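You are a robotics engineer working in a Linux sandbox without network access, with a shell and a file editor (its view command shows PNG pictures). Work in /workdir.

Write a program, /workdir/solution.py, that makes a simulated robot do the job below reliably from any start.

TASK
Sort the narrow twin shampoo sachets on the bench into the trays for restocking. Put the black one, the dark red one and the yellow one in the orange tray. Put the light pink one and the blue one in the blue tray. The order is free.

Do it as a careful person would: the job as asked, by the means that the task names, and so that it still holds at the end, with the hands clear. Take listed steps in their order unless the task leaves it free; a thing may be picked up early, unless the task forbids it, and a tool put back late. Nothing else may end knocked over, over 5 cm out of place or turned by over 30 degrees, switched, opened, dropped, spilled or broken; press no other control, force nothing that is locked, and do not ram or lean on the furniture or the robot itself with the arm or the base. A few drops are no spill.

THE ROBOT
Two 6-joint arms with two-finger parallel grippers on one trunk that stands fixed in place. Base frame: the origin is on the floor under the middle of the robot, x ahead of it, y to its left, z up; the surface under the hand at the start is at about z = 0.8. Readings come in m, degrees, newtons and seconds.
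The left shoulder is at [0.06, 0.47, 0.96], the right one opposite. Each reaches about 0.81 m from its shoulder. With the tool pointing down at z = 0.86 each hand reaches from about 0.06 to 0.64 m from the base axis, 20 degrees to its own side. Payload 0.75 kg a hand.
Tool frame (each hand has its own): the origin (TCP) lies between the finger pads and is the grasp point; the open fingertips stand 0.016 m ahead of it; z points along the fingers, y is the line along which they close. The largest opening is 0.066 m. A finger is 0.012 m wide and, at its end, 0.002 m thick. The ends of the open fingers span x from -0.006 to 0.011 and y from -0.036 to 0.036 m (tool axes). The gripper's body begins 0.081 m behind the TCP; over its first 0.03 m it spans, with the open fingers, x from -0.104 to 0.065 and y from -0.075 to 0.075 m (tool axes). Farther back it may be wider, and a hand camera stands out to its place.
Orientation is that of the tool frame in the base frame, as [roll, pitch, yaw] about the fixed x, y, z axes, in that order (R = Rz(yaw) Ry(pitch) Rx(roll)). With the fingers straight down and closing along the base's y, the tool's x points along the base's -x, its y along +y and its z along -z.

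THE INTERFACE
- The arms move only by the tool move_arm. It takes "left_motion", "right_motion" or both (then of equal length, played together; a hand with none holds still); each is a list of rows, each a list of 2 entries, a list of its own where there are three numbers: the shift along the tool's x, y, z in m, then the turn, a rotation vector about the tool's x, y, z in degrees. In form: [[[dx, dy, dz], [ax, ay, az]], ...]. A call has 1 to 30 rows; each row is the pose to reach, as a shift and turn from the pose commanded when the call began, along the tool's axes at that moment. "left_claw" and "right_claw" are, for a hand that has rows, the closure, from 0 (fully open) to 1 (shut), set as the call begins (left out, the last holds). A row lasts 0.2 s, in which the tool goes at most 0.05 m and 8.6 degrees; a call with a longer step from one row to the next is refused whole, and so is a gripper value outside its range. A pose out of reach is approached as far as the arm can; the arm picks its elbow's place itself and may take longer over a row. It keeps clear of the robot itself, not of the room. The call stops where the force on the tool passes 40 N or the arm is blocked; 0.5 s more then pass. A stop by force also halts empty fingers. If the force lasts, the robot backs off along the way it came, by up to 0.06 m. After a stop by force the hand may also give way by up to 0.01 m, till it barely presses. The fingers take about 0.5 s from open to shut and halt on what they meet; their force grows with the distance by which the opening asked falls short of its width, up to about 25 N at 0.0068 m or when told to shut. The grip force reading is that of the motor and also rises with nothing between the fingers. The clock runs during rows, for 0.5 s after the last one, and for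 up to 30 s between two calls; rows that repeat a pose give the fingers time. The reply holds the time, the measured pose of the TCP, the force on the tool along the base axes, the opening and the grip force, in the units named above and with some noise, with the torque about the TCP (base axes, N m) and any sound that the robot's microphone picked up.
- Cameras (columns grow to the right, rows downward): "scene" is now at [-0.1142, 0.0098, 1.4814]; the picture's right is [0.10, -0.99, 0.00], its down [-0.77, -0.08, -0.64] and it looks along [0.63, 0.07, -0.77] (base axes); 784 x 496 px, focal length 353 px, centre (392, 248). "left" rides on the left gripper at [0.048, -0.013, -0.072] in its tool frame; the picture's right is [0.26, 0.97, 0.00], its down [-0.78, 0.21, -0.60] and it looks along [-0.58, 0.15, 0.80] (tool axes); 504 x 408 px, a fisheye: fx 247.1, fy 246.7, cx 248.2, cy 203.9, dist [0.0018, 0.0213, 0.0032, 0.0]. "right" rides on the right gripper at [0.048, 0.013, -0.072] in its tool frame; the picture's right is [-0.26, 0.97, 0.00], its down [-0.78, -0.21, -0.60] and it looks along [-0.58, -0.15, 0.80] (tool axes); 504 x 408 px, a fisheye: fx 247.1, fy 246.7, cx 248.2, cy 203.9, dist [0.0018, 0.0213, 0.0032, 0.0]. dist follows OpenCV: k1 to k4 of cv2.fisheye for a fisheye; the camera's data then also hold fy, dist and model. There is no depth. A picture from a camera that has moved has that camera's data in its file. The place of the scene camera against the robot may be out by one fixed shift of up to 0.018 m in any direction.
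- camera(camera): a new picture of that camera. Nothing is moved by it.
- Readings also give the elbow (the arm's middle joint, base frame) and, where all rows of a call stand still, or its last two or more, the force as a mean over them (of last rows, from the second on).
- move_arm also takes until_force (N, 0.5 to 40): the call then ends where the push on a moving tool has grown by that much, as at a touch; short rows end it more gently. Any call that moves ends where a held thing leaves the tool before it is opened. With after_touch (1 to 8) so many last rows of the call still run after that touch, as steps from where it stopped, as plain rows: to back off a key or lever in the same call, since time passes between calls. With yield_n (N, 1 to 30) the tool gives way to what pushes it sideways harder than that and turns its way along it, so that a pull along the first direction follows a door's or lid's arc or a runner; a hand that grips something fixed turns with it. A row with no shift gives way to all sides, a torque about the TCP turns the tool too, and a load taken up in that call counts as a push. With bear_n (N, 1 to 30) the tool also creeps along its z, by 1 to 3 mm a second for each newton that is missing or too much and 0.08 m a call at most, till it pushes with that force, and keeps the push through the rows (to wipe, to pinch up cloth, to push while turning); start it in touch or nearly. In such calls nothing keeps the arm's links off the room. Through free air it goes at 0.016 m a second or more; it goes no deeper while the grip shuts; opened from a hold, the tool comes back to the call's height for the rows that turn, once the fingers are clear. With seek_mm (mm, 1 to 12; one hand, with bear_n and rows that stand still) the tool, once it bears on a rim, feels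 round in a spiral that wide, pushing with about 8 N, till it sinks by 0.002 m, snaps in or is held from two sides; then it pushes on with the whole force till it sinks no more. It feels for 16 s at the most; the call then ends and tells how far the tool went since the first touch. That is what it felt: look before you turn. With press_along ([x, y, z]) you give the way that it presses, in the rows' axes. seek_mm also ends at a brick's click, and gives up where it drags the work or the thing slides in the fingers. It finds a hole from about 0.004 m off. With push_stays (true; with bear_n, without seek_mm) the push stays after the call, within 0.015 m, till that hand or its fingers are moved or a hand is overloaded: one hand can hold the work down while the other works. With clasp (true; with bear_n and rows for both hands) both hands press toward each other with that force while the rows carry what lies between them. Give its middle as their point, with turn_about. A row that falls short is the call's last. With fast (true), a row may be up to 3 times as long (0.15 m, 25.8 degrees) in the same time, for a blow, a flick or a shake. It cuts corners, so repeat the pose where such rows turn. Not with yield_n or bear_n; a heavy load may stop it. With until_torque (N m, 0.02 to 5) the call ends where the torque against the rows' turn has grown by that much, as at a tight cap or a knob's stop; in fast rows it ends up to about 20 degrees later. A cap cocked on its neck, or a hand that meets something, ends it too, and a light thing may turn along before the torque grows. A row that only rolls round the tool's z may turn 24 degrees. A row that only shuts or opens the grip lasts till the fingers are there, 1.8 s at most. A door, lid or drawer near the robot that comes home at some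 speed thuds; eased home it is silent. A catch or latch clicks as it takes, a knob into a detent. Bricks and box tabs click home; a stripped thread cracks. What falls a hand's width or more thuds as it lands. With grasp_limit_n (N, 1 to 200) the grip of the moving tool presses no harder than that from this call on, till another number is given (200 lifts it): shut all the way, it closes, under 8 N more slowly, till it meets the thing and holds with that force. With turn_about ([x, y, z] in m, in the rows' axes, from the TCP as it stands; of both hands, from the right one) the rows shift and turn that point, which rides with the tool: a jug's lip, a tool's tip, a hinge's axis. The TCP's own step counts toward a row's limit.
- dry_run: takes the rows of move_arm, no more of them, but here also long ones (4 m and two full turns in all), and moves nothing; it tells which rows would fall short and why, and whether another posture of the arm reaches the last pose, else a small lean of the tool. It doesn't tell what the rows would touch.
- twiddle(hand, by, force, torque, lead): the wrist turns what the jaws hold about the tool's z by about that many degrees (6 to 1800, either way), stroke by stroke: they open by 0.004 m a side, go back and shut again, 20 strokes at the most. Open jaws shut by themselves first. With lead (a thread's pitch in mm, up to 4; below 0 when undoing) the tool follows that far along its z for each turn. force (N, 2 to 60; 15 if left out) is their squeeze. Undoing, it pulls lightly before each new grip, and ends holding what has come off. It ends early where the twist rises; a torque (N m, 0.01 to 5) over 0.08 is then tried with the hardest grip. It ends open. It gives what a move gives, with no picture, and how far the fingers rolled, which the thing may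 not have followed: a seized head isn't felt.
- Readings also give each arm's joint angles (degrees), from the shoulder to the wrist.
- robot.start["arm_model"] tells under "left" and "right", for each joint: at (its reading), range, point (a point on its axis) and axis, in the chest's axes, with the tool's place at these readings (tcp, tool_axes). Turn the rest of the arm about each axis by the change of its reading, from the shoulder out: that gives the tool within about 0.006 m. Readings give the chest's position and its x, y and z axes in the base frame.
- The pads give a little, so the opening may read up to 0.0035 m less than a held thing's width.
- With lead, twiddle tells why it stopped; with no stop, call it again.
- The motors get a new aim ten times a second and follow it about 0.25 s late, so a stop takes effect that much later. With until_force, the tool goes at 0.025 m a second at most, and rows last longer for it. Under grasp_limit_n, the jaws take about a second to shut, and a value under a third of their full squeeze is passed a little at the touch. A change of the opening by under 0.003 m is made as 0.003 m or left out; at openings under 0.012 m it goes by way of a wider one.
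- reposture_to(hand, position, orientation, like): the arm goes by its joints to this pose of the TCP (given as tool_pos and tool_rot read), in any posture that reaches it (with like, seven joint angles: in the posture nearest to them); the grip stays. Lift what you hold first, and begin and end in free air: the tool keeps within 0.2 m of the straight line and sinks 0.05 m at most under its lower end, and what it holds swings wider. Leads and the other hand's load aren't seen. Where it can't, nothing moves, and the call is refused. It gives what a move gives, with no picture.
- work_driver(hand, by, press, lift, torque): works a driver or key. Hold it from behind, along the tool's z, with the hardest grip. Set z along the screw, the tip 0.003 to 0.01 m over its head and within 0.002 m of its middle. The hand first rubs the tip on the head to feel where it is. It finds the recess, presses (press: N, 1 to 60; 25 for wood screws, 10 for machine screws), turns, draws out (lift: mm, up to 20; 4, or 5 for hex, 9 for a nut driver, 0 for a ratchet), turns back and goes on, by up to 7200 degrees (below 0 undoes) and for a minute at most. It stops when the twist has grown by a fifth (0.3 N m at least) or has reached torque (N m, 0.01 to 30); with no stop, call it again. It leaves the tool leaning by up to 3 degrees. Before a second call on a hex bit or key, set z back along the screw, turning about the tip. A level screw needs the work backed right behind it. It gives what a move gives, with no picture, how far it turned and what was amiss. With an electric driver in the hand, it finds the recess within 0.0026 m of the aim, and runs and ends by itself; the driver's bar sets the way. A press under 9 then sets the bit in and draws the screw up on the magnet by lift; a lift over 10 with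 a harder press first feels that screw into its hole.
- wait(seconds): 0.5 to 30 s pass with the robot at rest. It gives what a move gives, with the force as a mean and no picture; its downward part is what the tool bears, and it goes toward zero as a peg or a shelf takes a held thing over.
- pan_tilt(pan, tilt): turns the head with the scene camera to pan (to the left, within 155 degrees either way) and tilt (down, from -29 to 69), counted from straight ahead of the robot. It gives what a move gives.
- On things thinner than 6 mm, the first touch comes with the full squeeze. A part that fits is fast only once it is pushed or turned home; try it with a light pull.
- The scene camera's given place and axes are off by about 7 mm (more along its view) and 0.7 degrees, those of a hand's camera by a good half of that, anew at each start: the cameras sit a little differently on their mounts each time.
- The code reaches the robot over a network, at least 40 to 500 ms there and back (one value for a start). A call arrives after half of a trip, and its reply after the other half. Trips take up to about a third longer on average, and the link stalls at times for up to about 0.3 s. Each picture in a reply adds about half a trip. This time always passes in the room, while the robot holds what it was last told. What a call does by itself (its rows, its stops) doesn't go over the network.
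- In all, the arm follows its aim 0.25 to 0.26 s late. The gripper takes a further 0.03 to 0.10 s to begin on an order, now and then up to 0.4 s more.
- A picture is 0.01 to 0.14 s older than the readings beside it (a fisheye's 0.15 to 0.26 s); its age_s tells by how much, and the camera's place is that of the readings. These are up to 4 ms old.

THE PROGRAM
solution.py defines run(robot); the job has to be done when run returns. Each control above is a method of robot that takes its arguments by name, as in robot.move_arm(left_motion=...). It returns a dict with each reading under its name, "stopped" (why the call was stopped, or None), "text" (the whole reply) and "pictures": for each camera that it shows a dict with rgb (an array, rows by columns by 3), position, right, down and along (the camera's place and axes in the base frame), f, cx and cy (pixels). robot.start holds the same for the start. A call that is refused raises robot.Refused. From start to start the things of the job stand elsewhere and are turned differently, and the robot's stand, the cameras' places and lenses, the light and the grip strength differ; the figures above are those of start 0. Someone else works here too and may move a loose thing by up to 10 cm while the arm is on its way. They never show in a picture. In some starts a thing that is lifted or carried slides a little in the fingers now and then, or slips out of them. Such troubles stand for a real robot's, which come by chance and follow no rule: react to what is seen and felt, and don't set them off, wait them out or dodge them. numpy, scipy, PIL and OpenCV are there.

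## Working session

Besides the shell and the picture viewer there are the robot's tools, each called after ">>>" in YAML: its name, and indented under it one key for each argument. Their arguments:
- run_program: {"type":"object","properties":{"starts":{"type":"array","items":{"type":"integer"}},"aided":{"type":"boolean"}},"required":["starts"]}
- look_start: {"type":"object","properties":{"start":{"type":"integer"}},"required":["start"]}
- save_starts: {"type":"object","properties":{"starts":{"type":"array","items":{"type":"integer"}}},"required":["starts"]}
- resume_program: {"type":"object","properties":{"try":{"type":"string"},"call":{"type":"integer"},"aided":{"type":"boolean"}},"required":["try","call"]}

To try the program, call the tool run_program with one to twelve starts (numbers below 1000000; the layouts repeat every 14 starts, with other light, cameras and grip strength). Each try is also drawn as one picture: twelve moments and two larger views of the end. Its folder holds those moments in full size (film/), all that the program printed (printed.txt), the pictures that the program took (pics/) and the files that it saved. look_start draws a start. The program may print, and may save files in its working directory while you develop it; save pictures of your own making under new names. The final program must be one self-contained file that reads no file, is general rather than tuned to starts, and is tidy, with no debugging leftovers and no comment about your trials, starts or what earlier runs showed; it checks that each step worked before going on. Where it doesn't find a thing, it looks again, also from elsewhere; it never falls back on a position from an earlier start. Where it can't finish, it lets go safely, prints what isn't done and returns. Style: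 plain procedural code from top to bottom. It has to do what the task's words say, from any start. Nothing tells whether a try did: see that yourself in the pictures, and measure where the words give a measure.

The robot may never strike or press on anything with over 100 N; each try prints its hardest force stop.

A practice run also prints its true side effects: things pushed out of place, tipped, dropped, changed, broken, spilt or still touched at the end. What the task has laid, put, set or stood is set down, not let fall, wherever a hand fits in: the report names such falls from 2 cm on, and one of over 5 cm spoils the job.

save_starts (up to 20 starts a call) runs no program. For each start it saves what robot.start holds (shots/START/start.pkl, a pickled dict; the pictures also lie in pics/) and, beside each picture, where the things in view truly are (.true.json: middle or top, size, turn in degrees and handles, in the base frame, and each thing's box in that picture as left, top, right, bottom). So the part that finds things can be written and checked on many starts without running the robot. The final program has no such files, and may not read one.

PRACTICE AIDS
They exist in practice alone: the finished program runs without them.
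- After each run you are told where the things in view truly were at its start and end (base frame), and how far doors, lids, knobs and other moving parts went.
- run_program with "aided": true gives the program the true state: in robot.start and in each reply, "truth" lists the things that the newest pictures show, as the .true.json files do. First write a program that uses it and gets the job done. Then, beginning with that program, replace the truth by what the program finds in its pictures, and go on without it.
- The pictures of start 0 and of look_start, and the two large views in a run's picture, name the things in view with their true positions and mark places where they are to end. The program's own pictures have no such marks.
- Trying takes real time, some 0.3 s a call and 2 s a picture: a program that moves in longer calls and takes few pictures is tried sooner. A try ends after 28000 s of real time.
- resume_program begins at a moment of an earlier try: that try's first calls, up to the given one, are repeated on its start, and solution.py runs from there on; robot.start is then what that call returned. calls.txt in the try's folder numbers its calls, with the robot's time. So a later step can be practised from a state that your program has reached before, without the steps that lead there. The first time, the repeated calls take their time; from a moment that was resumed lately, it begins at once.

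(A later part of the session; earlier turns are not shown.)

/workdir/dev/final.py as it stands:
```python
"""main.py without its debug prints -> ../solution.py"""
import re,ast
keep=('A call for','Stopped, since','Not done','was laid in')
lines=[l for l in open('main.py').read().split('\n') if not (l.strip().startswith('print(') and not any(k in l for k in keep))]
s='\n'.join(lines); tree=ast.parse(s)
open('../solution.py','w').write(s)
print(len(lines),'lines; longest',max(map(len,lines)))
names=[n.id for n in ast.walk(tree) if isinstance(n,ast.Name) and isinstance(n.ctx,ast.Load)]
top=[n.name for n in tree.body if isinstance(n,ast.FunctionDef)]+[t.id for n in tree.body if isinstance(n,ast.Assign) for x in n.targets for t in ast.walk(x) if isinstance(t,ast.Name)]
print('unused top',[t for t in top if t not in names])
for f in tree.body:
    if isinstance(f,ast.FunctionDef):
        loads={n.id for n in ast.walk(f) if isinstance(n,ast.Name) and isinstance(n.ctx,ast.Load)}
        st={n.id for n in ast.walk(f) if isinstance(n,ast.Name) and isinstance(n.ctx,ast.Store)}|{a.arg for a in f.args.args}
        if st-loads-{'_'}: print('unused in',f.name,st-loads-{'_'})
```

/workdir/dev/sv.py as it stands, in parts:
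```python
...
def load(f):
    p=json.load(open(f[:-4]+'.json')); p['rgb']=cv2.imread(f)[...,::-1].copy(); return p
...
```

```bash
cd /workdir/dev; cat wrap.py; diff main.py ../solution.py; cat mont.py; ls ../runs/024_start42 ../runs/024_start42/film
```

```text
LIMIT = 800
_run = run
def run(robot):
    import pickle, time, traceback
    log = []
    class Proxy:
        start = robot.start
        Refused = robot.Refused
        def __getattr__(self, name):
            def call(**kw):
                if log and log[-1][2].get("time_s", 0) > LIMIT: raise KeyboardInterrupt
                r = getattr(robot, name)(**kw)
                log.append((name, kw, r))
                if r.get("stopped") and "as much as was asked" not in r["stopped"]: print("   STOP", len(log), r["stopped"])
                for k in r:
                    if "sound" in k or "hear" in k: print("   SOUND", len(log), k, r[k])
                return r
            return call
    T = time.time()
    try:
        _run(Proxy())
    except (Exception, KeyboardInterrupt):
        print(traceback.format_exc())
    print("real", round(time.time() - T), "cpu", round(time.process_time()))
    pickle.dump((robot.start, log), open("log.pkl", "wb"))
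274d273
<         print("    pinch", round(rise, 4), (pose(state, hand)[0] - position).round(4), opening(state, hand), state["reading"][hand + "_finger_force"])
493d491
<     print("    tilt", errors.round(1), likeness(errors).round(2))
640d637
<     print("survey", viewpoint, {k: v.round(3).tolist() for k, v in {**state["trays"], **found}.items()}, {k: v for k, v in state["looks"].items() if "back" in v})
844d840
<         print(f"  {colour}: at the touch z {pose(state, hand)[0][2]:.4f}, off {along:.4f} {across:.4f}, tilt {state['tilt'][hand].round(1)}", "UNSEEN" * (seen is None))
885d880
<         print("  tray not seen", aside)
896d890
<     print("  close", None if close is None else close.round(4))
914d907
<         print("  tray", None if tray is None else tray.round(4))
930d922
<         print("  release", round(plan[0], 1), position.round(4), miss.round(4), np.round(yaw_and_lean(axes)[1]), state["reading"][hand + "_finger_force"])
953d944
<     print("  in tray", {look: round(float(area_in_tray(state["picture"], tray, [look])), 2) for look in [*GOALS, "back"]})
1007d997
<         print(job, state["reading"]["time_s"])
"""mont.py RUN [RUN...] : the hand pictures of the runs, one row (or more) a run"""
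import sys,glob,cv2,numpy as np
rows=[]
for run in sys.argv[1:]:
    fs=[f for f in sorted(glob.glob(f'/workdir/runs/{run}/pics/*.png')) if 'scene' not in f]
    ims=[]
    for f in fs:
        im=cv2.imread(f)[20:380,60:440].copy(); cv2.putText(im,run[:3]+' '+f.split('/')[-1][:-4],(5,20),0,0.6,(0,255,255),2); ims.append(cv2.resize(im,None,fx=.8,fy=.8,interpolation=cv2.INTER_AREA))
    while len(ims)%5: ims.append(0*ims[0])
    rows+=[np.hstack(ims[i:i+5]) for i in range(0,len(ims),5)]
cv2.imwrite('/workdir/my/a.png',np.vstack(rows))
../runs/024_start42:
calls.txt
film
film.png
pics
printed.txt
solution.py

../runs/024_start42/film:
00_0s.png
01_29s.png
02_57s.png
03_75s.png
04_103s.png
05_131s.png
06_170s.png
07_203s.png
08_251s.png
09_295s.png
10_358s.png
11_405s.png
```

```bash
cd /workdir/dev; cat > phantom.py <<'EOF'

_find_sachet = find_sachet
def find_sachet(view, looks, allowed, expected=None):
    if view["step"] == 0.0025 and looks[0] == "black":
        ghost = np.array([0.30, -0.33, 40.0])
        cell = np.linalg.norm(view["points"] - ghost[:2], axis=-1).argmin()
        if np.broadcast_to(allowed, view["seen"].shape).flat[cell]:
            print("   ghost injected")
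            return ghost
    return _find_sachet(view, looks, allowed, expected)
EOF
cat main.py phantom.py wrap.py > ../solution.py; python -c "import ast;ast.parse(open('/workdir/solution.py').read())"
```

```text
(no output)
```

>>> run_program:
  starts: [52]
  aided: true

```text
start 52: the program ran to its end; ended at 585 s after 292 calls; force stops 0; side effects: none; picture: runs/026_start52/film.png
truly, at the start (base frame, m): shampoo twin sachet middle [0.333, 0.027, 0.808], turned -168.0 degrees; softener tray middle [0.588, -0.067, 0.83], turned -14.0 degrees; shampoo twin sachet middle [0.325, 0.34, 0.809], turned -49.0 degrees; orange powder tray middle [0.639, 0.179, 0.83], turned -116.0 degrees; shampoo twin sachet middle [0.385, -0.279, 0.808], turned 19.0 degrees; shampoo twin sachet middle [0.429, 0.16, 0.809], turned -157.0 degrees; shampoo twin sachet middle [0.486, 0.443, 0.808], turned 56.0 degrees; middle bench drawer middle [0.407, -0.18, 0.664], slid to -0.0 (shut 0.0, open 0.33); kitchen scale tare button middle [0.514, -0.34, 0.819], slid to -0.0 (shut 0.0, open 0.002)
truly, at the end (base frame, m): shampoo twin sachet middle [0.556, -0.117, 0.817]; softener tray middle [0.579, -0.086, 0.83], turned -13.0 degrees; shampoo twin sachet middle [0.628, 0.163, 0.816]; orange powder tray middle [0.634, 0.179, 0.83], turned -116.0 degrees; shampoo twin sachet middle [0.555, -0.071, 0.823]; shampoo twin sachet middle [0.644, 0.181, 0.82]; shampoo twin sachet middle [0.655, 0.199, 0.817]; kitchen scale tare button middle [0.514, -0.34, 0.819], slid to -0.0 (shut 0.0, open 0.002)
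truly, parts that move: middle bench drawer slides from 0 (shut) to 330 (open) mm: -0 at the start, -0 to -0 on the way, -0 at the end; kitchen scale tare button slides from 0 (shut) to 2 (open) mm: -0 at the start, -0 to -0 on the way, -0 at the end; left bench drawer slides from 0 (shut) to 330 (open) mm: 0 at the start, 0 to 0 on the way, 0 at the end; spray bottle trigger turns from 0 (shut) to 20 (open) degrees: -0 at the start, -0 to -0 on the way, -0 at the end; right bench drawer slides from 0 (shut) to 330 (open) mm: 0 at the start, 0 to 0 on the way, 0 at the end
: [0.582, -0.081, 166.776]} {}
survey 25 {'orange tray': [0.636, 0.187, 63.678], 'blue tray': [0.584, -0.079, 166.808]} {}
survey -25 {'orange tray': [0.633, 0.185, 64.169], 'blue tray': [0.581, -0.081, 166.721]} {}
survey left {'orange tray': [0.626, 0.187, 65.272], 'blue tray': [0.581, -0.087, 166.63]} {}
survey right {'orange tray': [0.626, 0.187, 65.272], 'blue tray': [0.582, -0.093, 168.017]} {}
   ghost injected
survey 0 {'orange tray': [0.635, 0.186, 243.74], 'blue tray': [0.582, -0.08, 166.916], 'black': [0.3, -0.33, 40.0]} {}
('black', 'right', array([3.00000000e-01, 3.00000000e-02, 6.43452092e+01])) 458.8
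survey 0 {'orange tray': [0.635, 0.186, 243.83], 'blue tray': [0.582, -0.08, 166.893]} {}
survey 25 {'orange tray': [0.636, 0.187, 244.237], 'blue tray': [0.584, -0.079, 166.843]} {}
survey -25 {'orange tray': [0.632, 0.185, 244.074], 'blue tray': [0.581, -0.081, 166.64]} {}
survey left {'orange tray': [0.626, 0.187, 65.301], 'blue tray': [0.581, -0.081, 166.64]} {}
survey right {'orange tray': [0.626, 0.187, 65.301], 'blue tray': [0.582, -0.093, 168.133]} {}
   ghost injected
survey 0 {'orange tray': [0.635, 0.186, 63.587], 'blue tray': [0.583, -0.08, 167.07], 'black': [0.3, -0.33, 40.0]} {}
('black', 'right', array([3.00000000e-01, 3.00000000e-02, 6.43452092e+01])) 506.7
survey 0 {'orange tray': [0.635, 0.186, 63.926], 'blue tray': [0.583, -0.081, 167.032]} {}
survey 25 {'orange tray': [0.636, 0.187, 243.489], 'blue tray': [0.584, -0.079, 166.898]} {}
survey -25 {'orange tray': [0.632, 0.186, 244.296], 'blue tray': [0.581, -0.081, 166.752]} {}
survey left {'orange tray': [0.625, 0.186, 65.498], 'blue tray': [0.581, -0.087, 166.838]} {}
survey right {'orange tray': [0.625, 0.186, 65.498], 'blue tray': [0.582, -0.093, 168.175]} {}
   ghost injected
survey 0 {'orange tray': [0.634, 0.186, 63.676], 'blue tray': [0.582, -0.08, 167.068], 'black': [0.3, -0.33, 40.0]} {}
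   ghost injected
survey 25 {'orange tray': [0.636, 0.187, 63.61], 'blue tray': [0.584, -0.079, 166.862], 'black': [0.3, -0.33, 40.0]} {}
   ghost injected
survey -25 {'orange tray': [0.632, 0.186, 244.224], 'blue tray': [0.581, -0.081, 166.672], 'black': [0.3, -0.33, 40.0]} {}
survey left {'orange tray': [0.626, 0.187, 65.449], 'blue tray': [0.582, -0.088, 166.895]} {}
   ghost injected
survey right {'orange tray': [0.626, 0.187, 65.449], 'blue tray': [0.582, -0.093, 168.068], 'black': [0.3, -0.33, 40.0]} {}
Not done: the black sachet isn't seen in the orange tray.
real 5354 cpu 175
```

```bash
cd /workdir/dev; python final.py; grep -v "pinch\|tilt\|close\|  tray \[" ../runs/026_start52/printed.txt | cut -c1-220 | head -70
```

```text
1031 lines; longest 120
unused top ['run']
   ghost injected
survey 0 {'orange tray': [0.64, 0.185, 243.817], 'blue tray': [0.591, -0.061, 166.276], 'yellow': [0.481, 0.449, 147.77], 'dark red': [0.319, 0.34, 41.394], 'black': [0.3, -0.33, 40.0], 'blue': [0.333, 0.031, 102.566], '
('yellow', 'left', None) 8.1
  release 16.3 [0.618  0.1952 0.8444] [-0.0017  0.002  -0.0006] [10. -5.] 17.8
  in tray {'yellow': 0.75, 'dark red': 0.0, 'black': 0.0, 'blue': 0.0, 'light pink': 0.0, 'back': 0.0}
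   ghost injected
survey 0 {'orange tray': [0.636, 0.187, 243.727], 'blue tray': [0.591, -0.061, 166.27], 'dark red': [0.319, 0.34, 41.546], 'black': [0.3, -0.33, 40.0], 'blue': [0.333, 0.031, 102.622], 'light pink': [0.385, -0.27, 110.29
('dark red', 'left', None) 68.0
  release 9.1 [0.6546 0.1693 0.8426] [-0.0019  0.002  -0.0016] [ 22. -11.] 14.0
  in tray {'yellow': 0.73, 'dark red': 0.8, 'black': 0.0, 'blue': 0.0, 'light pink': 0.0, 'back': 0.0}
   ghost injected
survey 0 {'orange tray': [0.634, 0.188, 244.031], 'blue tray': [0.591, -0.061, 166.29], 'black': [0.3, -0.33, 40.0], 'blue': [0.333, 0.031, 102.602], 'light pink': [0.385, -0.27, 110.32]} {}
('blue', 'right', None) 135.0
  release 22.4 [ 0.5678 -0.0909  0.8511] [-0.0003 -0.0016  0.0015] [14. 11.] 15.9
  in tray {'yellow': 0.0, 'dark red': 0.0, 'black': 0.05, 'blue': 0.18, 'light pink': 0.0, 'back': 0.12}
   ghost injected
survey 0 {'orange tray': [0.634, 0.187, 243.987], 'blue tray': [0.583, -0.075, 166.063], 'black': [0.3, -0.33, 40.0], 'light pink': [0.384, -0.27, 110.348]} {}
('light pink', 'right', None) 197.1
  release 7.3 [ 0.555  -0.0555  0.842 ] [ 0.0007  0.0001 -0.0006] [17. 14.] 16.3
  in tray {'yellow': 0.0, 'dark red': 0.26, 'black': 0.12, 'blue': 0.01, 'light pink': 0.48, 'back': 0.03}
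   ghost injected
survey 0 {'orange tray': [0.634, 0.187, 243.994], 'blue tray': [0.582, -0.081, 166.896], 'black': [0.3, -0.33, 40.0]} {}
('black', 'right', array([3.00000000e-01, 3.00000000e-02, 6.43452092e+01])) 255.7
survey 0 {'orange tray': [0.634, 0.187, 243.98], 'blue tray': [0.582, -0.081, 166.911], 'black': [0.426, 0.165, 113.87]} {}
('black', 'left', None) 266.8
  release 8.8 [0.6497 0.1679 0.8474] [-0.0025  0.0008  0.0016] [ 21. -11.] 18.1
  in tray {'yellow': 0.23, 'dark red': 0.39, 'black': 0.07, 'blue': 0.0, 'light pink': 0.0, 'back': 0.1}
survey 0 {'orange tray': [0.635, 0.186, 243.818], 'blue tray': [0.582, -0.081, 166.911]} {}
survey 25 {'orange tray': [0.636, 0.187, 244.127], 'blue tray': [0.584, -0.079, 166.9]} {}
survey -25 {'orange tray': [0.632, 0.185, 244.064], 'blue tray': [0.58, -0.081, 166.694]} {}
survey left {'orange tray': [0.626, 0.187, 65.418], 'blue tray': [0.582, -0.088, 167.143]} {}
survey right {'orange tray': [0.626, 0.187, 65.418], 'blue tray': [0.582, -0.093, 167.99]} {}
   ghost injected
survey 0 {'orange tray': [0.635, 0.186, 243.783], 'blue tray': [0.582, -0.08, 166.845], 'black': [0.3, -0.33, 40.0]} {}
('black', 'right', array([3.00000000e-01, 3.00000000e-02, 6.43452092e+01])) 372.0
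survey 0 {'orange tray': [0.635, 0.186, 243.776], 'blue tray': [0.582, -0.081, 166.855]} {}
survey 25 {'orange tray': [0.636, 0.187, 244.21], 'blue tray': [0.584, -0.079, 166.835]} {}
survey -25 {'orange tray': [0.632, 0.185, 244.175], 'blue tray': [0.581, -0.081, 166.732]} {}
survey left {'orange tray': [0.626, 0.187, 65.3], 'blue tray': [0.581, -0.081, 166.732]} {}
survey right {'orange tray': [0.626, 0.187, 65.3], 'blue tray': [0.583, -0.092, 167.946]} {}
   ghost injected
survey 0 {'orange tray': [0.635, 0.186, 63.822], 'blue tray': [0.582, -0.081, 166.823], 'black': [0.3, -0.33, 40.0]} {}
('black', 'right', array([3.00000000e-01, 3.00000000e-02, 6.43452092e+01])) 415.8
survey 0 {'orange tray': [0.635, 0.186, 64.007], 'blue tray': [0.582, -0.081, 166.776]} {}
survey 25 {'orange tray': [0.636, 0.187, 63.678], 'blue tray': [0.584, -0.079, 166.808]} {}
survey -25 {'orange tray': [0.633, 0.185, 64.169], 'blue tray': [0.581, -0.081, 166.721]} {}
survey left {'orange tray': [0.626, 0.187, 65.272], 'blue tray': [0.581, -0.087, 166.63]} {}
survey right {'orange tray': [0.626, 0.187, 65.272], 'blue tray': [0.582, -0.093, 168.017]} {}
   ghost injected
survey 0 {'orange tray': [0.635, 0.186, 243.74], 'blue tray': [0.582, -0.08, 166.916], 'black': [0.3, -0.33, 40.0]} {}
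('black', 'right', array([3.00000000e-01, 3.00000000e-02, 6.43452092e+01])) 458.8
survey 0 {'orange tray': [0.635, 0.186, 243.83], 'blue tray': [0.582, -0.08, 166.893]} {}
survey 25 {'orange tray': [0.636, 0.187, 244.237], 'blue tray': [0.584, -0.079, 166.843]} {}
survey -25 {'orange tray': [0.632, 0.185, 244.074], 'blue tray': [0.581, -0.081, 166.64]} {}
survey left {'orange tray': [0.626, 0.187, 65.301], 'blue tray': [0.581, -0.081, 166.64]} {}
survey right {'orange tray': [0.626, 0.187, 65.301], 'blue tray': [0.582, -0.093, 168.133]} {}
   ghost injected
survey 0 {'orange tray': [0.635, 0.186, 63.587], 'blue tray': [0.583, -0.08, 167.07], 'black': [0.3, -0.33, 40.0]} {}
('black', 'right', array([3.00000000e-01, 3.00000000e-02, 6.43452092e+01])) 506.7
survey 0 {'orange tray': [0.635, 0.186, 63.926], 'blue tray': [0.583, -0.081, 167.032]} {}
survey 25 {'orange tray': [0.636, 0.187, 243.489], 'blue tray': [0.584, -0.079, 166.898]} {}
survey -25 {'orange tray': [0.632, 0.186, 244.296], 'blue tray': [0.581, -0.081, 166.752]} {}
survey left {'orange tray': [0.625, 0.186, 65.498], 'blue tray': [0.581, -0.087, 166.838]} {}
survey right {'orange tray': [0.625, 0.186, 65.498], 'blue tray': [0.582, -0.093, 168.175]} {}
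   ghost injected
survey 0 {'orange tray': [0.634, 0.186, 63.676], 'blue tray': [0.582, -0.08, 167.068], 'black': [0.3, -0.33, 40.0]} {}
   ghost injected
survey 25 {'orange tray': [0.636, 0.187, 63.61], 'blue tray': [0.584, -0.079, 166.862], 'black': [0.3, -0.33, 40.0]} {}
   ghost injected
survey -25 {'orange tray': [0.632, 0.186, 244.224], 'blue tray': [0.581, -0.081, 166.672], 'black': [0.3, -0.33, 40.0]} {}
```

View /workdir/runs/026_start52/film.png

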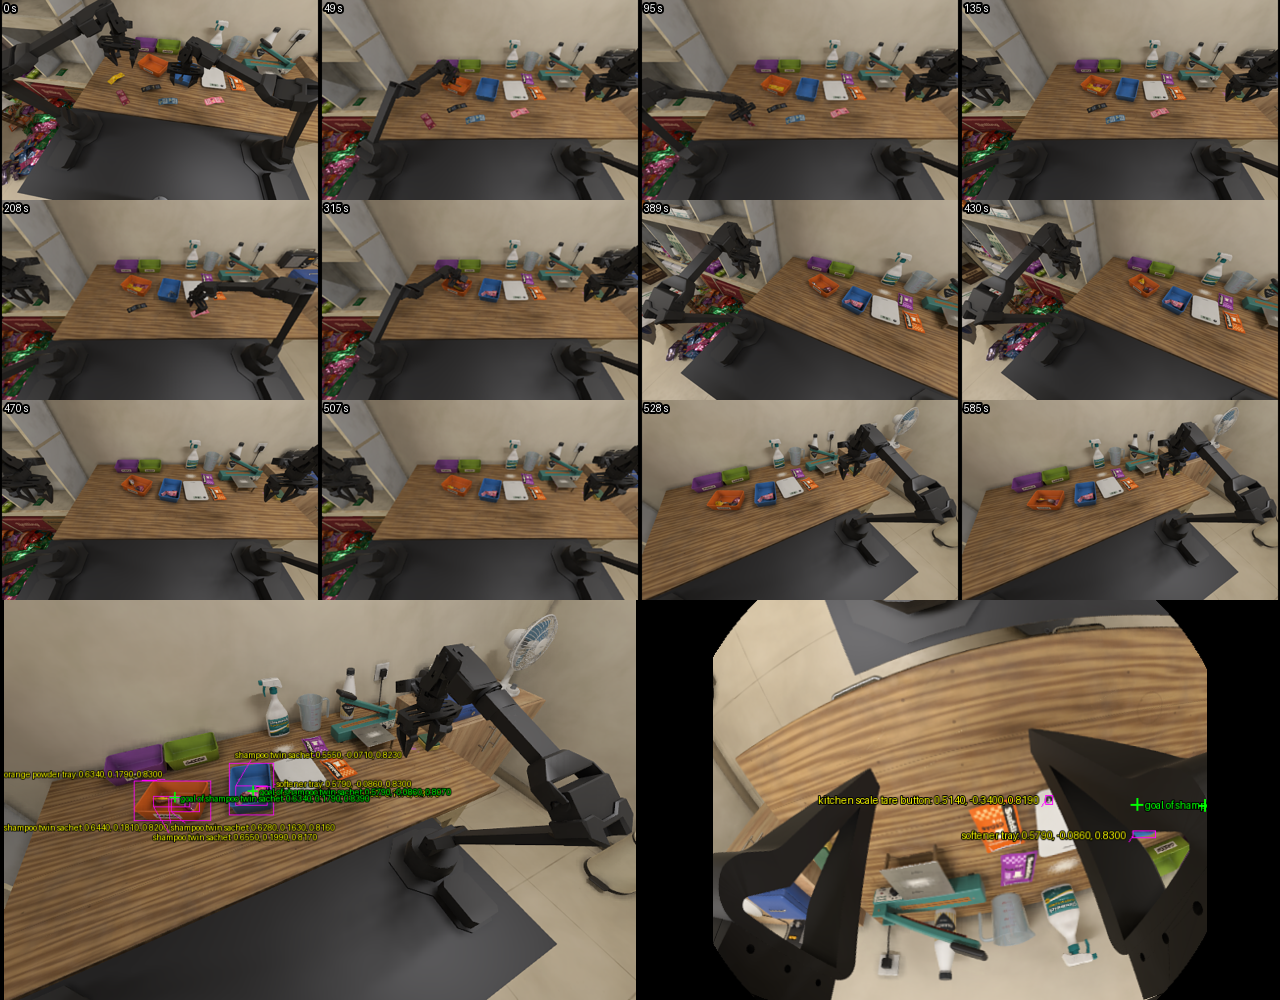

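```bash
cd /workdir/dev; python final.py; md5sum ../solution.py; ls ../runs/026_start52/pics | tr '\n' ' '; cat pile.py
```

```text
1031 lines; longest 120
unused top ['run']
c091bb327ede0e669dfe6dee2aaffc49  ../solution.py
000_left.json 000_left.png 000_right.json 000_right.png 000_scene.json 000_scene.png 001_left.json 001_left.png 002_right.json 002_right.png 007_scene.json 007_scene.png 010_left.json 010_left.png 013_left.json 013_left.png 014_left.json 014_left.png 023_left.json 023_left.png 033_left.json 033_left.png 035_left.json 035_left.png 051_left.json 051_left.png 055_scene.json 055_scene.png 058_left.json 058_left.png 060_left.json 060_left.png 062_left.json 062_left.png 071_left.json 071_left.png 080_left.json 080_left.png 083_left.json 083_left.png 098_left.json 098_left.png 101_scene.json 101_scene.png 105_right.json 105_right.png 107_right.json 107_right.png 109_right.json 109_right.png 115_right.json 115_right.png 123_right.json 123_right.png 127_right.json 127_right.png 140_right.json 140_right.png 144_scene.json 144_scene.png 146_right.json 146_right.png 149_right.json 149_right.png 151_right.json 151_right.png 158_right.json 158_right.png 167_right.json 167_right.png 170_right.json 170_right.png 184_right.json 184_right.png 187_scene.json 187_scene.png 189_right.json 189_right.png 192_scene.json 192_scene.png 194_left.json 194_left.png 196_left.json 196_left.png 198_left.json 198_left.png 205_left.json 205_left.png 214_left.json 214_left.png 217_left.json 217_left.png 231_left.json 231_left.png 235_scene.json 235_scene.png 237_scene.json 237_scene.png 239_scene.json 239_scene.png 241_left.json 241_left.png 244_right.json 244_right.png 248_scene.json 248_scene.png 250_right.json 250_right.png 253_scene.json 253_scene.png 255_scene.json 255_scene.png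 257_scene.json 257_scene.png 259_left.json 259_left.png 262_right.json 262_right.png 266_scene.json 266_scene.png 268_right.json 268_right.png 271_scene.json 271_scene.png 273_scene.json 273_scene.png 275_scene.json 275_scene.png 277_left.json 277_left.png 280_right.json 280_right.png 284_scene.json 284_scene.png 286_right.json 286_right.png 289_scene.json 289_scene.png 291_scene.json 291_scene.png 293_scene.json 293_scene.png 295_left.json 295_left.png 298_right.json 298_right.png 302_scene.json 302_scene.png 304_right.json 304_right.png 307_scene.json 307_scene.png 309_scene.json 309_scene.png 311_scene.json 311_scene.png 313_left.json 313_left.png 316_right.json 316_right.png 319_scene.json 319_scene.png 321_scene.json 321_scene.png 323_scene.json 323_scene.png 325_left.json 325_left.png 328_right.json 328_right.png import sys,pickle,numpy as np
np.set_printoptions(precision=0,suppress=True,linewidth=220)
def shape(t):
    if 'corners' not in t: return 'fresh'
    c=np.array(t['corners']); s=np.sort(np.linalg.norm(c-np.roll(c,1,0),axis=1))*1000
    return f"({1000*t['centre'][0]:.0f},{1000*t['centre'][1]:.0f}) {s[0]:.0f}/{s[1]:.0f}x{s[2]:.0f} z{1000*(t['centre'][2]-0.8):.0f} top{1000*(t['top_z']-0.8):.0f} c{np.round(1000*(c[:,2]-0.8))}"
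for a in sys.argv[1:]:
    run,lo,hi=a.split(':'); st,L=pickle.load(open(f'/workdir/runs/{run}/log.pkl','rb'))
    for i in range(int(lo),int(hi)+1):
        n,kw,r=L[i-1]
        if n=='camera': continue
        h='left' if 'left_motion' in kw else 'right'; p=np.array(r[h+'_tool_pos'])
        print(run[9:],i,'z%.0f op%.0f'%(1000*(p[2]-0.8),1000*r[h+'_opening']),' | '.join(shape(t) for t in r['truth'] if t['name'].startswith('sham') and np.hypot(*(t['centre'][:2]-p[:2]))<0.12))
```

```bash
cd /workdir/dev; cat > t60.py <<'EOF'
import pickle,numpy as np
from scipy.spatial.transform import Rotation as R
st,L=pickle.load(open('/workdir/runs/026_start52/log.pkl','rb'))
for i in list(range(118,145))+list(range(163,188)):
    n,kw,r=L[i-1]
    tr=[t for t in r.get('truth',[]) if 'softener' in t['name']]
    s=[t for t in r.get('truth',[]) if t['name'].startswith('sham') and tr and np.hypot(*(np.array(t['centre'][:2])-tr[0]['centre'][:2]))<0.12]
    if 'right_tool_pos' not in r: print(i,n); continue
    print(i,n,[k for k in kw if 'motion' not in k],np.round(r['right_tool_pos'],4),'op',r['right_opening'],'F',r['right_wrist_force'],'tray',np.round(tr[0]['centre'],4) if tr else None,[np.round(t['centre'],3).tolist() for t in s])
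EOF
python t60.py
python - <<'EOF'
import cv2,numpy as np
ims=[]
for n in (187,192,235,248,253,266,271,284,289,302,307,319):
    im=cv2.imread(f'/workdir/runs/026_start52/pics/{n:03d}_scene.png')
    c=cv2.resize(im[180:260,280:460],None,fx=2.2,fy=2.2,interpolation=cv2.INTER_CUBIC); cv2.putText(c,str(n),(5,20),0,.6,(0,255,255),2); ims.append(c)
cv2.imwrite('/workdir/my/a.png',np.vstack([np.hstack(ims[i:i+3]) for i in range(0,12,3)]))
EOF
```

```text
118 pan_tilt ['pan', 'tilt'] [ 0.2121 -0.476   1.1298] op 0.066 F [2.2, 0.7, -6.6] tray [ 0.58  -0.081  0.83 ] [[0.552, -0.092, 0.817]]
119 camera
120 move_arm [] [ 0.3666 -0.233   0.9389] op 0.066 F [-10.6, -10.1, -1.2] tray [ 0.58  -0.081  0.83 ] [[0.552, -0.092, 0.817]]
121 camera
122 move_arm [] [ 0.3723 -0.2307  0.8602] op 0.066 F [2.7, 3.2, 5.9] tray [ 0.58  -0.081  0.83 ] [[0.552, -0.092, 0.817]]
123 camera
124 move_arm [] [ 0.37   -0.235   0.8469] op 0.066 F [3.2, 2.8, 5.4] tray [ 0.58  -0.081  0.83 ] [[0.552, -0.092, 0.817]]
125 camera
126 move_arm [] [ 0.3719 -0.2492  0.8411] op 0.066 F [7.4, 5.9, 2.0] tray [ 0.58  -0.081  0.83 ] [[0.552, -0.092, 0.817]]
127 move_arm [] [ 0.3746 -0.2502  0.8408] op 0.066 F [3.8, 4.3, 1.1] tray [ 0.58  -0.081  0.83 ] [[0.552, -0.092, 0.817]]
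128 move_arm [] [ 0.3778 -0.2486  0.8318] op 0.066 F [2.8, 2.7, 6.0] tray [ 0.58  -0.081  0.83 ] [[0.552, -0.092, 0.817]]
129 move_arm ['bear_n', 'press_along'] [ 0.3774 -0.2487  0.8223] op 0.066 F [3.3, 2.0, 6.4] tray [ 0.58  -0.081  0.83 ] [[0.552, -0.092, 0.817]]
130 move_arm ['bear_n', 'press_along'] [ 0.3775 -0.2493  0.8169] op 0.066 F [3.8, 1.5, 17.2] tray [ 0.58  -0.081  0.83 ] [[0.552, -0.092, 0.817]]
131 move_arm ['bear_n', 'press_along'] [ 0.3773 -0.2493  0.8169] op 0.0657 F [4.1, 2.6, 10.4] tray [ 0.58  -0.081  0.83 ] [[0.552, -0.092, 0.817]]
132 camera
133 move_arm [] [ 0.3761 -0.2499  0.8169] op 0.066 F [1.5, 1.9, -0.2] tray [ 0.58  -0.081  0.83 ] [[0.552, -0.092, 0.817]]
134 move_arm ['grasp_limit_n', 'right_claw'] [ 0.3762 -0.2501  0.8166] op 0.0065 F [6.4, 4.7, 5.5] tray [ 0.58  -0.081  0.83 ] [[0.552, -0.092, 0.817]]
135 move_arm ['grasp_limit_n', 'right_claw'] [ 0.3757 -0.2497  0.8167] op 0.0019 F [4.7, 4.8, 3.0] tray [ 0.58  -0.081  0.83 ] [[0.552, -0.092, 0.817]]
136 move_arm [] [ 0.3718 -0.2521  0.9374] op 0.0019 F [-1.0, -2.0, -9.7] tray [ 0.58  -0.081  0.83 ] [[0.552, -0.092, 0.817]]
137 move_arm [] [ 0.3758 -0.2493  0.9495] op 0.0019 F [-1.0, -2.0, -10.1] tray [ 0.58  -0.081  0.83 ] [[0.552, -0.092, 0.817]]
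138 move_arm [] [ 0.4884 -0.0937  0.9771] op 0.0019 F [-14.8, -13.9, -5.0] tray [ 0.58  -0.081  0.83 ] [[0.552, -0.092, 0.817], [0.499, -0.11, 0.952]]
139 move_arm [] [ 0.4916 -0.0891  0.9634] op 0.0019 F [-6.9, -6.4, 1.5] tray [ 0.58  -0.081  0.83 ] [[0.552, -0.092, 0.817], [0.494, -0.103, 0.937]]
140 camera
141 move_arm [] [ 0.5518 -0.0547  0.9191] op 0.0019 F [-22.9, -19.2, -3.7] tray [ 0.58  -0.081  0.83 ] [[0.552, -0.092, 0.817], [0.554, -0.068, 0.892]]
142 camera
143 move_arm [] [ 0.5543 -0.0539  0.871 ] op 0.0019 F [-26.6, -21.4, -1.5] tray [ 0.58  -0.081  0.83 ] [[0.556, -0.106, 0.815], [0.555, -0.072, 0.851]]
144 move_arm [] [ 0.5574 -0.0543  0.849 ] op 0.0019 F [4.6, 5.4, 5.4] tray [ 0.58  -0.081  0.83 ] [[0.555, -0.109, 0.815], [0.556, -0.075, 0.837]]
163 camera
164 move_arm [] [ 0.2201 -0.4686  1.1246] op 0.0657 F [3.4, 1.5, -2.4] tray [ 0.579 -0.086  0.83 ] [[0.556, -0.117, 0.817], [0.555, -0.071, 0.823]]
165 camera
166 move_arm [] [ 0.2201 -0.4686  1.1249] op 0.0657 F [2.6, 0.5, -1.8] tray [ 0.579 -0.086  0.83 ] [[0.556, -0.117, 0.817], [0.555, -0.071, 0.823]]
167 camera
168 move_arm [] [ 0.2201 -0.4686  1.1251] op 0.0657 F [3.0, 0.2, -1.4] tray [ 0.579 -0.086  0.83 ] [[0.556, -0.117, 0.817], [0.555, -0.071, 0.823]]
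169 camera
170 move_arm [] [ 0.2203 -0.4684  1.1253] op 0.0657 F [2.2, 0.5, -1.7] tray [ 0.579 -0.086  0.83 ] [[0.556, -0.117, 0.817], [0.555, -0.071, 0.823]]
171 move_arm [] [ 0.2203 -0.4684  1.1254] op 0.0657 F [3.0, 1.1, -1.9] tray [ 0.579 -0.086  0.83 ] [[0.556, -0.117, 0.817], [0.555, -0.071, 0.823]]
172 move_arm [] [ 0.2203 -0.4684  1.1255] op 0.0657 F [2.3, 0.6, -1.7] tray [ 0.579 -0.086  0.83 ] [[0.556, -0.117, 0.817], [0.555, -0.071, 0.823]]
173 move_arm ['bear_n', 'press_along'] [ 0.2203 -0.4684  1.1257] op 0.0657 F [3.6, 0.3, -1.3] tray [ 0.579 -0.086  0.83 ] [[0.556, -0.117, 0.817], [0.555, -0.071, 0.823]]
174 move_arm ['bear_n', 'press_along'] [ 0.2202 -0.4684  1.1258] op 0.0657 F [2.3, -0.7, -1.4] tray [ 0.579 -0.086  0.83 ] [[0.556, -0.117, 0.817], [0.555, -0.071, 0.823]]
175 camera
176 move_arm [] [ 0.2199 -0.4685  1.1258] op 0.0657 F [2.9, 0.9, -0.4] tray [ 0.579 -0.086  0.83 ] [[0.556, -0.117, 0.817], [0.555, -0.071, 0.823]]
177 move_arm ['grasp_limit_n', 'left_claw'] [ 0.2199 -0.4686  1.1259] op 0.0657 F [2.9, 0.0, -0.4] tray [ 0.579 -0.086  0.83 ] [[0.556, -0.117, 0.817], [0.555, -0.071, 0.823]]
178 move_arm ['grasp_limit_n', 'left_claw'] [ 0.2198 -0.4686  1.126 ] op 0.0657 F [3.4, -0.6, -0.2] tray [ 0.579 -0.086  0.83 ] [[0.556, -0.117, 0.817], [0.555, -0.071, 0.823]]
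179 move_arm [] [ 0.2198 -0.4686  1.1261] op 0.0657 F [2.0, -0.1, -0.3] tray [ 0.579 -0.086  0.83 ] [[0.556, -0.117, 0.817], [0.555, -0.071, 0.823]]
180 move_arm [] [ 0.2198 -0.4686  1.1261] op 0.0657 F [2.4, 0.5, 0.5] tray [ 0.579 -0.086  0.83 ] [[0.556, -0.117, 0.817], [0.555, -0.071, 0.823]]
181 move_arm [] [ 0.2197 -0.4686  1.1263] op 0.0657 F [2.1, -0.5, 0.1] tray [ 0.579 -0.086  0.83 ] [[0.556, -0.117, 0.817], [0.555, -0.071, 0.823]]
182 move_arm [] [ 0.2196 -0.4686  1.1263] op 0.0657 F [2.6, 1.9, 1.1] tray [ 0.579 -0.086  0.83 ] [[0.556, -0.117, 0.817], [0.555, -0.071, 0.823]]
183 camera
184 move_arm [] [ 0.2194 -0.4684  1.1267] op 0.0657 F [1.5, -0.6, 1.6] tray [ 0.579 -0.086  0.83 ] [[0.556, -0.117, 0.817], [0.555, -0.071, 0.823]]
185 move_arm [] [ 0.2194 -0.4684  1.1267] op 0.0657 F [2.3, -0.2, 0.9] tray [ 0.579 -0.086  0.83 ] [[0.556, -0.117, 0.817], [0.555, -0.071, 0.823]]
186 camera
187 move_arm [] [ 0.2193 -0.4684  1.1268] op 0.0657 F [0.7, 0.6, -0.1] tray [ 0.579 -0.086  0.83 ] [[0.556, -0.117, 0.817], [0.555, -0.071, 0.823]]
```

View /workdir/my/a.png

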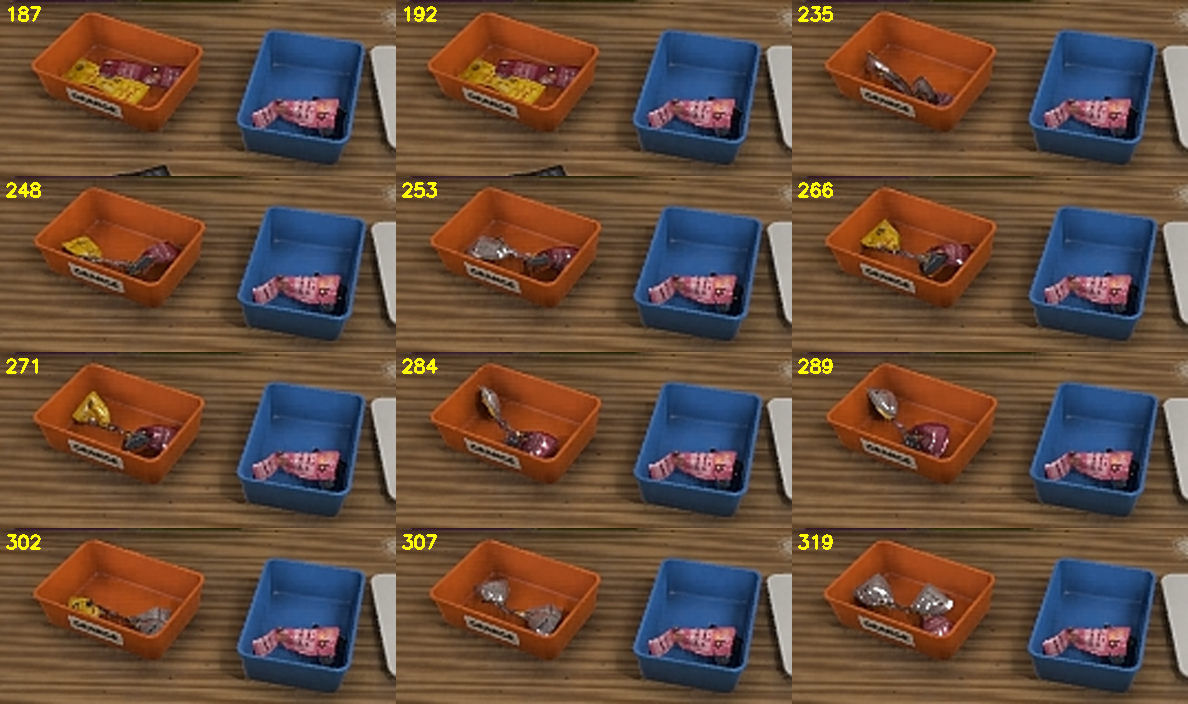

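```bash
cd /workdir/dev; sed -i 's/for i in list.*/for i in list(range(96,119))+list(range(143,160)):/' t60.py; python t60.py | cut -c1-220; sed -n 1,200p ../runs/026_start52/printed.txt | grep -n "" | sed -n 28,52p | cut -c1-200
```

```text
96 move_arm ['grasp_limit_n', 'right_claw'] [0.3356 0.0184 0.8194] op 0.0065 F [-1.3, -0.5, 2.5] tray [ 0.588 -0.067  0.83 ] []
97 move_arm ['grasp_limit_n', 'right_claw'] [0.3347 0.018  0.8196] op 0.0019 F [-3.9, -5.9, 6.9] tray [ 0.588 -0.067  0.83 ] []
98 move_arm [] [0.328  0.003  0.9263] op 0.0019 F [-2.1, -3.8, -8.4] tray [ 0.588 -0.067  0.83 ] []
99 move_arm [] [0.3282 0.0047 0.9507] op 0.0019 F [2.0, 4.0, -6.5] tray [ 0.588 -0.067  0.83 ] []
100 move_arm [] [ 0.4892 -0.0795  0.9596] op 0.0019 F [17.8, 16.3, 1.9] tray [ 0.588 -0.067  0.83 ] [[0.477, -0.082, 0.937]]
101 camera
102 move_arm [] [ 0.5663 -0.0913  0.94  ] op 0.0019 F [-24.6, -16.7, -5.2] tray [ 0.588 -0.067  0.83 ] [[0.551, -0.095, 0.917]]
103 move_arm [] [ 0.5701 -0.0892  0.9206] op 0.0019 F [-21.5, -14.5, -3.3] tray [ 0.588 -0.067  0.83 ] [[0.552, -0.092, 0.9]]
104 camera
105 move_arm [] [ 0.5632 -0.0947  0.8794] op 0.0019 F [-23.8, -16.7, -2.2] tray [ 0.581 -0.078  0.83 ] [[0.546, -0.102, 0.865]]
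106 move_arm [] [ 0.5675 -0.0925  0.8526] op 0.0019 F [-24.6, -18.8, 0.9] tray [ 0.581 -0.078  0.83 ] [[0.55, -0.099, 0.836]]
107 move_arm ['grasp_limit_n', 'right_claw'] [ 0.5674 -0.0926  0.8524] op 0.0338 F [8.1, 5.3, 1.1] tray [ 0.58  -0.081  0.83 ] [[0.552, -0.092, 0.817]]
108 move_arm [] [ 0.5673 -0.0926  0.8523] op 0.0338 F [8.0, 5.8, 2.0] tray [ 0.58  -0.081  0.83 ] [[0.552, -0.092, 0.817]]
109 move_arm [] [ 0.5642 -0.095   0.8514] op 0.0338 F [-4.6, -4.6, -5.7] tray [ 0.58  -0.081  0.83 ] [[0.552, -0.092, 0.817]]
110 move_arm [] [ 0.5637 -0.0925  0.8681] op 0.0338 F [11.3, 8.5, -4.3] tray [ 0.58  -0.081  0.83 ] [[0.552, -0.092, 0.817]]
111 move_arm [] [ 0.5644 -0.0912  0.8771] op 0.0338 F [16.6, 13.2, -3.1] tray [ 0.58  -0.081  0.83 ] [[0.552, -0.092, 0.817]]
112 move_arm ['grasp_limit_n', 'right_claw'] [ 0.5643 -0.0912  0.8772] op 0.0518 F [8.1, 6.2, 1.6] tray [ 0.58  -0.081  0.83 ] [[0.552, -0.092, 0.817]]
113 move_arm [] [ 0.5739 -0.0848  0.9162] op 0.0518 F [-1.6, 0.1, -6.9] tray [ 0.58  -0.081  0.83 ] [[0.552, -0.092, 0.817]]
114 move_arm ['grasp_limit_n', 'right_claw'] [ 0.5738 -0.0848  0.9172] op 0.066 F [2.3, 2.5, 0.8] tray [ 0.58  -0.081  0.83 ] [[0.552, -0.092, 0.817]]
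115 move_arm [] [ 0.4939 -0.0812  0.9635] op 0.066 F [18.8, 17.2, 1.7] tray [ 0.58  -0.081  0.83 ] [[0.552, -0.092, 0.817]]
116 camera
117 move_arm [] [ 0.2123 -0.4758  1.1291] op 0.066 F [1.3, 1.4, -8.6] tray [ 0.58  -0.081  0.83 ] [[0.552, -0.092, 0.817]]
118 pan_tilt ['pan', 'tilt'] [ 0.2121 -0.476   1.1298] op 0.066 F [2.2, 0.7, -6.6] tray [ 0.58  -0.081  0.83 ] [[0.552, -0.092, 0.817]]
143 move_arm [] [ 0.5543 -0.0539  0.871 ] op 0.0019 F [-26.6, -21.4, -1.5] tray [ 0.58  -0.081  0.83 ] [[0.556, -0.106, 0.815], [0.555, -0.072, 0.851]]
144 move_arm [] [ 0.5574 -0.0543  0.849 ] op 0.0019 F [4.6, 5.4, 5.4] tray [ 0.58  -0.081  0.83 ] [[0.555, -0.109, 0.815], [0.556, -0.075, 0.837]]
145 move_arm [] [ 0.5557 -0.0554  0.8414] op 0.0019 F [3.4, 3.8, 5.0] tray [ 0.579 -0.083  0.83 ] [[0.555, -0.113, 0.815], [0.555, -0.077, 0.832]]
146 move_arm ['grasp_limit_n', 'right_claw'] [ 0.5561 -0.0559  0.8411] op 0.0338 F [9.5, 6.9, 2.1] tray [ 0.579 -0.086  0.83 ] [[0.554, -0.115, 0.817], [0.554, -0.07, 0.823]]
147 move_arm [] [ 0.5559 -0.0559  0.8409] op 0.0338 F [8.6, 5.4, 1.5] tray [ 0.579 -0.086  0.83 ] [[0.554, -0.115, 0.817], [0.554, -0.07, 0.823]]
148 move_arm [] [ 0.5505 -0.06    0.8386] op 0.0338 F [-4.2, -2.4, -5.7] tray [ 0.579 -0.086  0.83 ] [[0.555, -0.116, 0.817], [0.552, -0.072, 0.822]]
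149 move_arm [] [ 0.5588 -0.0639  0.8591] op 0.0338 F [16.3, 11.9, -3.2] tray [ 0.579 -0.086  0.83 ] [[0.556, -0.117, 0.817], [0.555, -0.071, 0.823]]
150 move_arm [] [ 0.5617 -0.0665  0.868 ] op 0.0338 F [23.2, 17.8, -1.8] tray [ 0.579 -0.086  0.83 ] [[0.556, -0.117, 0.817], [0.555, -0.071, 0.823]]
151 move_arm ['grasp_limit_n', 'right_claw'] [ 0.562  -0.0668  0.8682] op 0.0518 F [-5.4, -4.6, -1.1] tray [ 0.579 -0.086  0.83 ] [[0.556, -0.117, 0.817], [0.555, -0.071, 0.823]]
152 move_arm [] [ 0.5626 -0.065   0.9189] op 0.0518 F [27.0, 21.9, 2.0] tray [ 0.579 -0.086  0.83 ] [[0.556, -0.117, 0.817], [0.555, -0.071, 0.823]]
153 move_arm ['grasp_limit_n', 'right_claw'] [ 0.5629 -0.0654  0.919 ] op 0.0657 F [3.3, 1.5, 2.4] tray [ 0.579 -0.086  0.83 ] [[0.556, -0.117, 0.817], [0.555, -0.071, 0.823]]
154 move_arm [] [ 0.4876 -0.0916  0.9649] op 0.0657 F [18.4, 15.9, 1.8] tray [ 0.579 -0.086  0.83 ] [[0.556, -0.117, 0.817], [0.555, -0.071, 0.823]]
155 camera
156 move_arm [] [ 0.2195 -0.4775  1.1321] op 0.0657 F [1.3, 1.8, -9.6] tray [ 0.579 -0.086  0.83 ] [[0.556, -0.117, 0.817], [0.555, -0.071, 0.823]]
157 pan_tilt ['pan', 'tilt'] [ 0.2195 -0.4776  1.1325] op 0.0657 F [1.0, 1.3, -8.6] tray [ 0.579 -0.086  0.83 ] [[0.556, -0.117, 0.817], [0.555, -0.071, 0.823]]
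158 camera
159 move_arm [] [ 0.2888 -0.344   0.94  ] op 0.0657 F [1.4, -0.8, 5.1] tray [ 0.579 -0.086  0.83 ] [[0.556, -0.117, 0.817], [0.555, -0.071, 0.823]]
28:  close [ 5.879000e-01 -7.220000e-02  1.664594e+02]
29:  release 22.4 [ 0.5678 -0.0909  0.8511] [-0.0003 -0.0016  0.0015] [14. 11.] 15.9
30:  in tray {'yellow': 0.0, 'dark red': 0.0, 'black': 0.05, 'blue': 0.18, 'light pink': 0.0, 'back': 0.12}
31:   ghost injected
32:survey 0 {'orange tray': [0.634, 0.187, 243.987], 'blue tray': [0.583, -0.075, 166.063], 'black': [0.3, -0.33, 40.0], 'light pink': [0.384, -0.27, 110.348]} {}
33:('light pink', 'right', None) 197.1
34:    tilt [ 0.8 -0.9 -0.1 -0.1  0.1 -0. ] 0.92
35:  light pink: at the touch z 0.8169, off -0.0283 0.0022, tilt [ 2.4 -1.2] 
36:    pinch 0.0052 [-0.0011 -0.0008 -0.0003] 0.0065 1.5
37:  tray [ 5.799000e-01 -8.580000e-02  1.672104e+02]
38:  close [ 5.790000e-01 -8.600000e-02  1.665455e+02]
39:  release 7.3 [ 0.555  -0.0555  0.842 ] [ 0.0007  0.0001 -0.0006] [17. 14.] 16.3
40:  in tray {'yellow': 0.0, 'dark red': 0.26, 'black': 0.12, 'blue': 0.01, 'light pink': 0.48, 'back': 0.03}
41:   ghost injected
42:survey 0 {'orange tray': [0.634, 0.187, 243.994], 'blue tray': [0.582, -0.081, 166.896], 'black': [0.3, -0.33, 40.0]} {}
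43:('black', 'right', array([3.00000000e-01, 3.00000000e-02, 6.43452092e+01])) 255.7
44:survey 0 {'orange tray': [0.634, 0.187, 243.98], 'blue tray': [0.582, -0.081, 166.911], 'black': [0.426, 0.165, 113.87]} {}
45:('black', 'left', None) 266.8
46:    tilt [-0.7 -0.   1.7 -0.  -0.1  0.3] 0.96
47:  black: at the touch z 0.8178, off 0.0059 0.0030, tilt [0.2 2.1] 
48:    pinch 0.005 [-0.004  -0.0009 -0.0001] 0.0062 0.2
49:  tray [ 0.6284  0.1838 65.6187]
50:  close [ 0.6217  0.1623 65.0966]
51:  release 8.8 [0.6497 0.1679 0.8474] [-0.0025  0.0008  0.0016] [ 21. -11.] 18.1
52:  in tray {'yellow': 0.23, 'dark red': 0.39, 'black': 0.07, 'blue': 0.0, 'light pink': 0.0, 'back': 0.1}
```

```bash
cd /workdir; python - <<'EOF'
import cv2,numpy as np
ims=[]
for n in ('115','123','127','140','167','170','184'):
    im=cv2.imread(f'/workdir/runs/026_start52/pics/{n}_right.png'); cv2.putText(im,n,(5,20),0,.6,(0,255,255),2); ims.append(cv2.resize(im,None,fx=.75,fy=.75))
ims.append(0*ims[0])
cv2.imwrite('/workdir/my/a.png',np.vstack([np.hstack(ims[i:i+4]) for i in (0,4)]))
EOF
```

```text
(no output)
```

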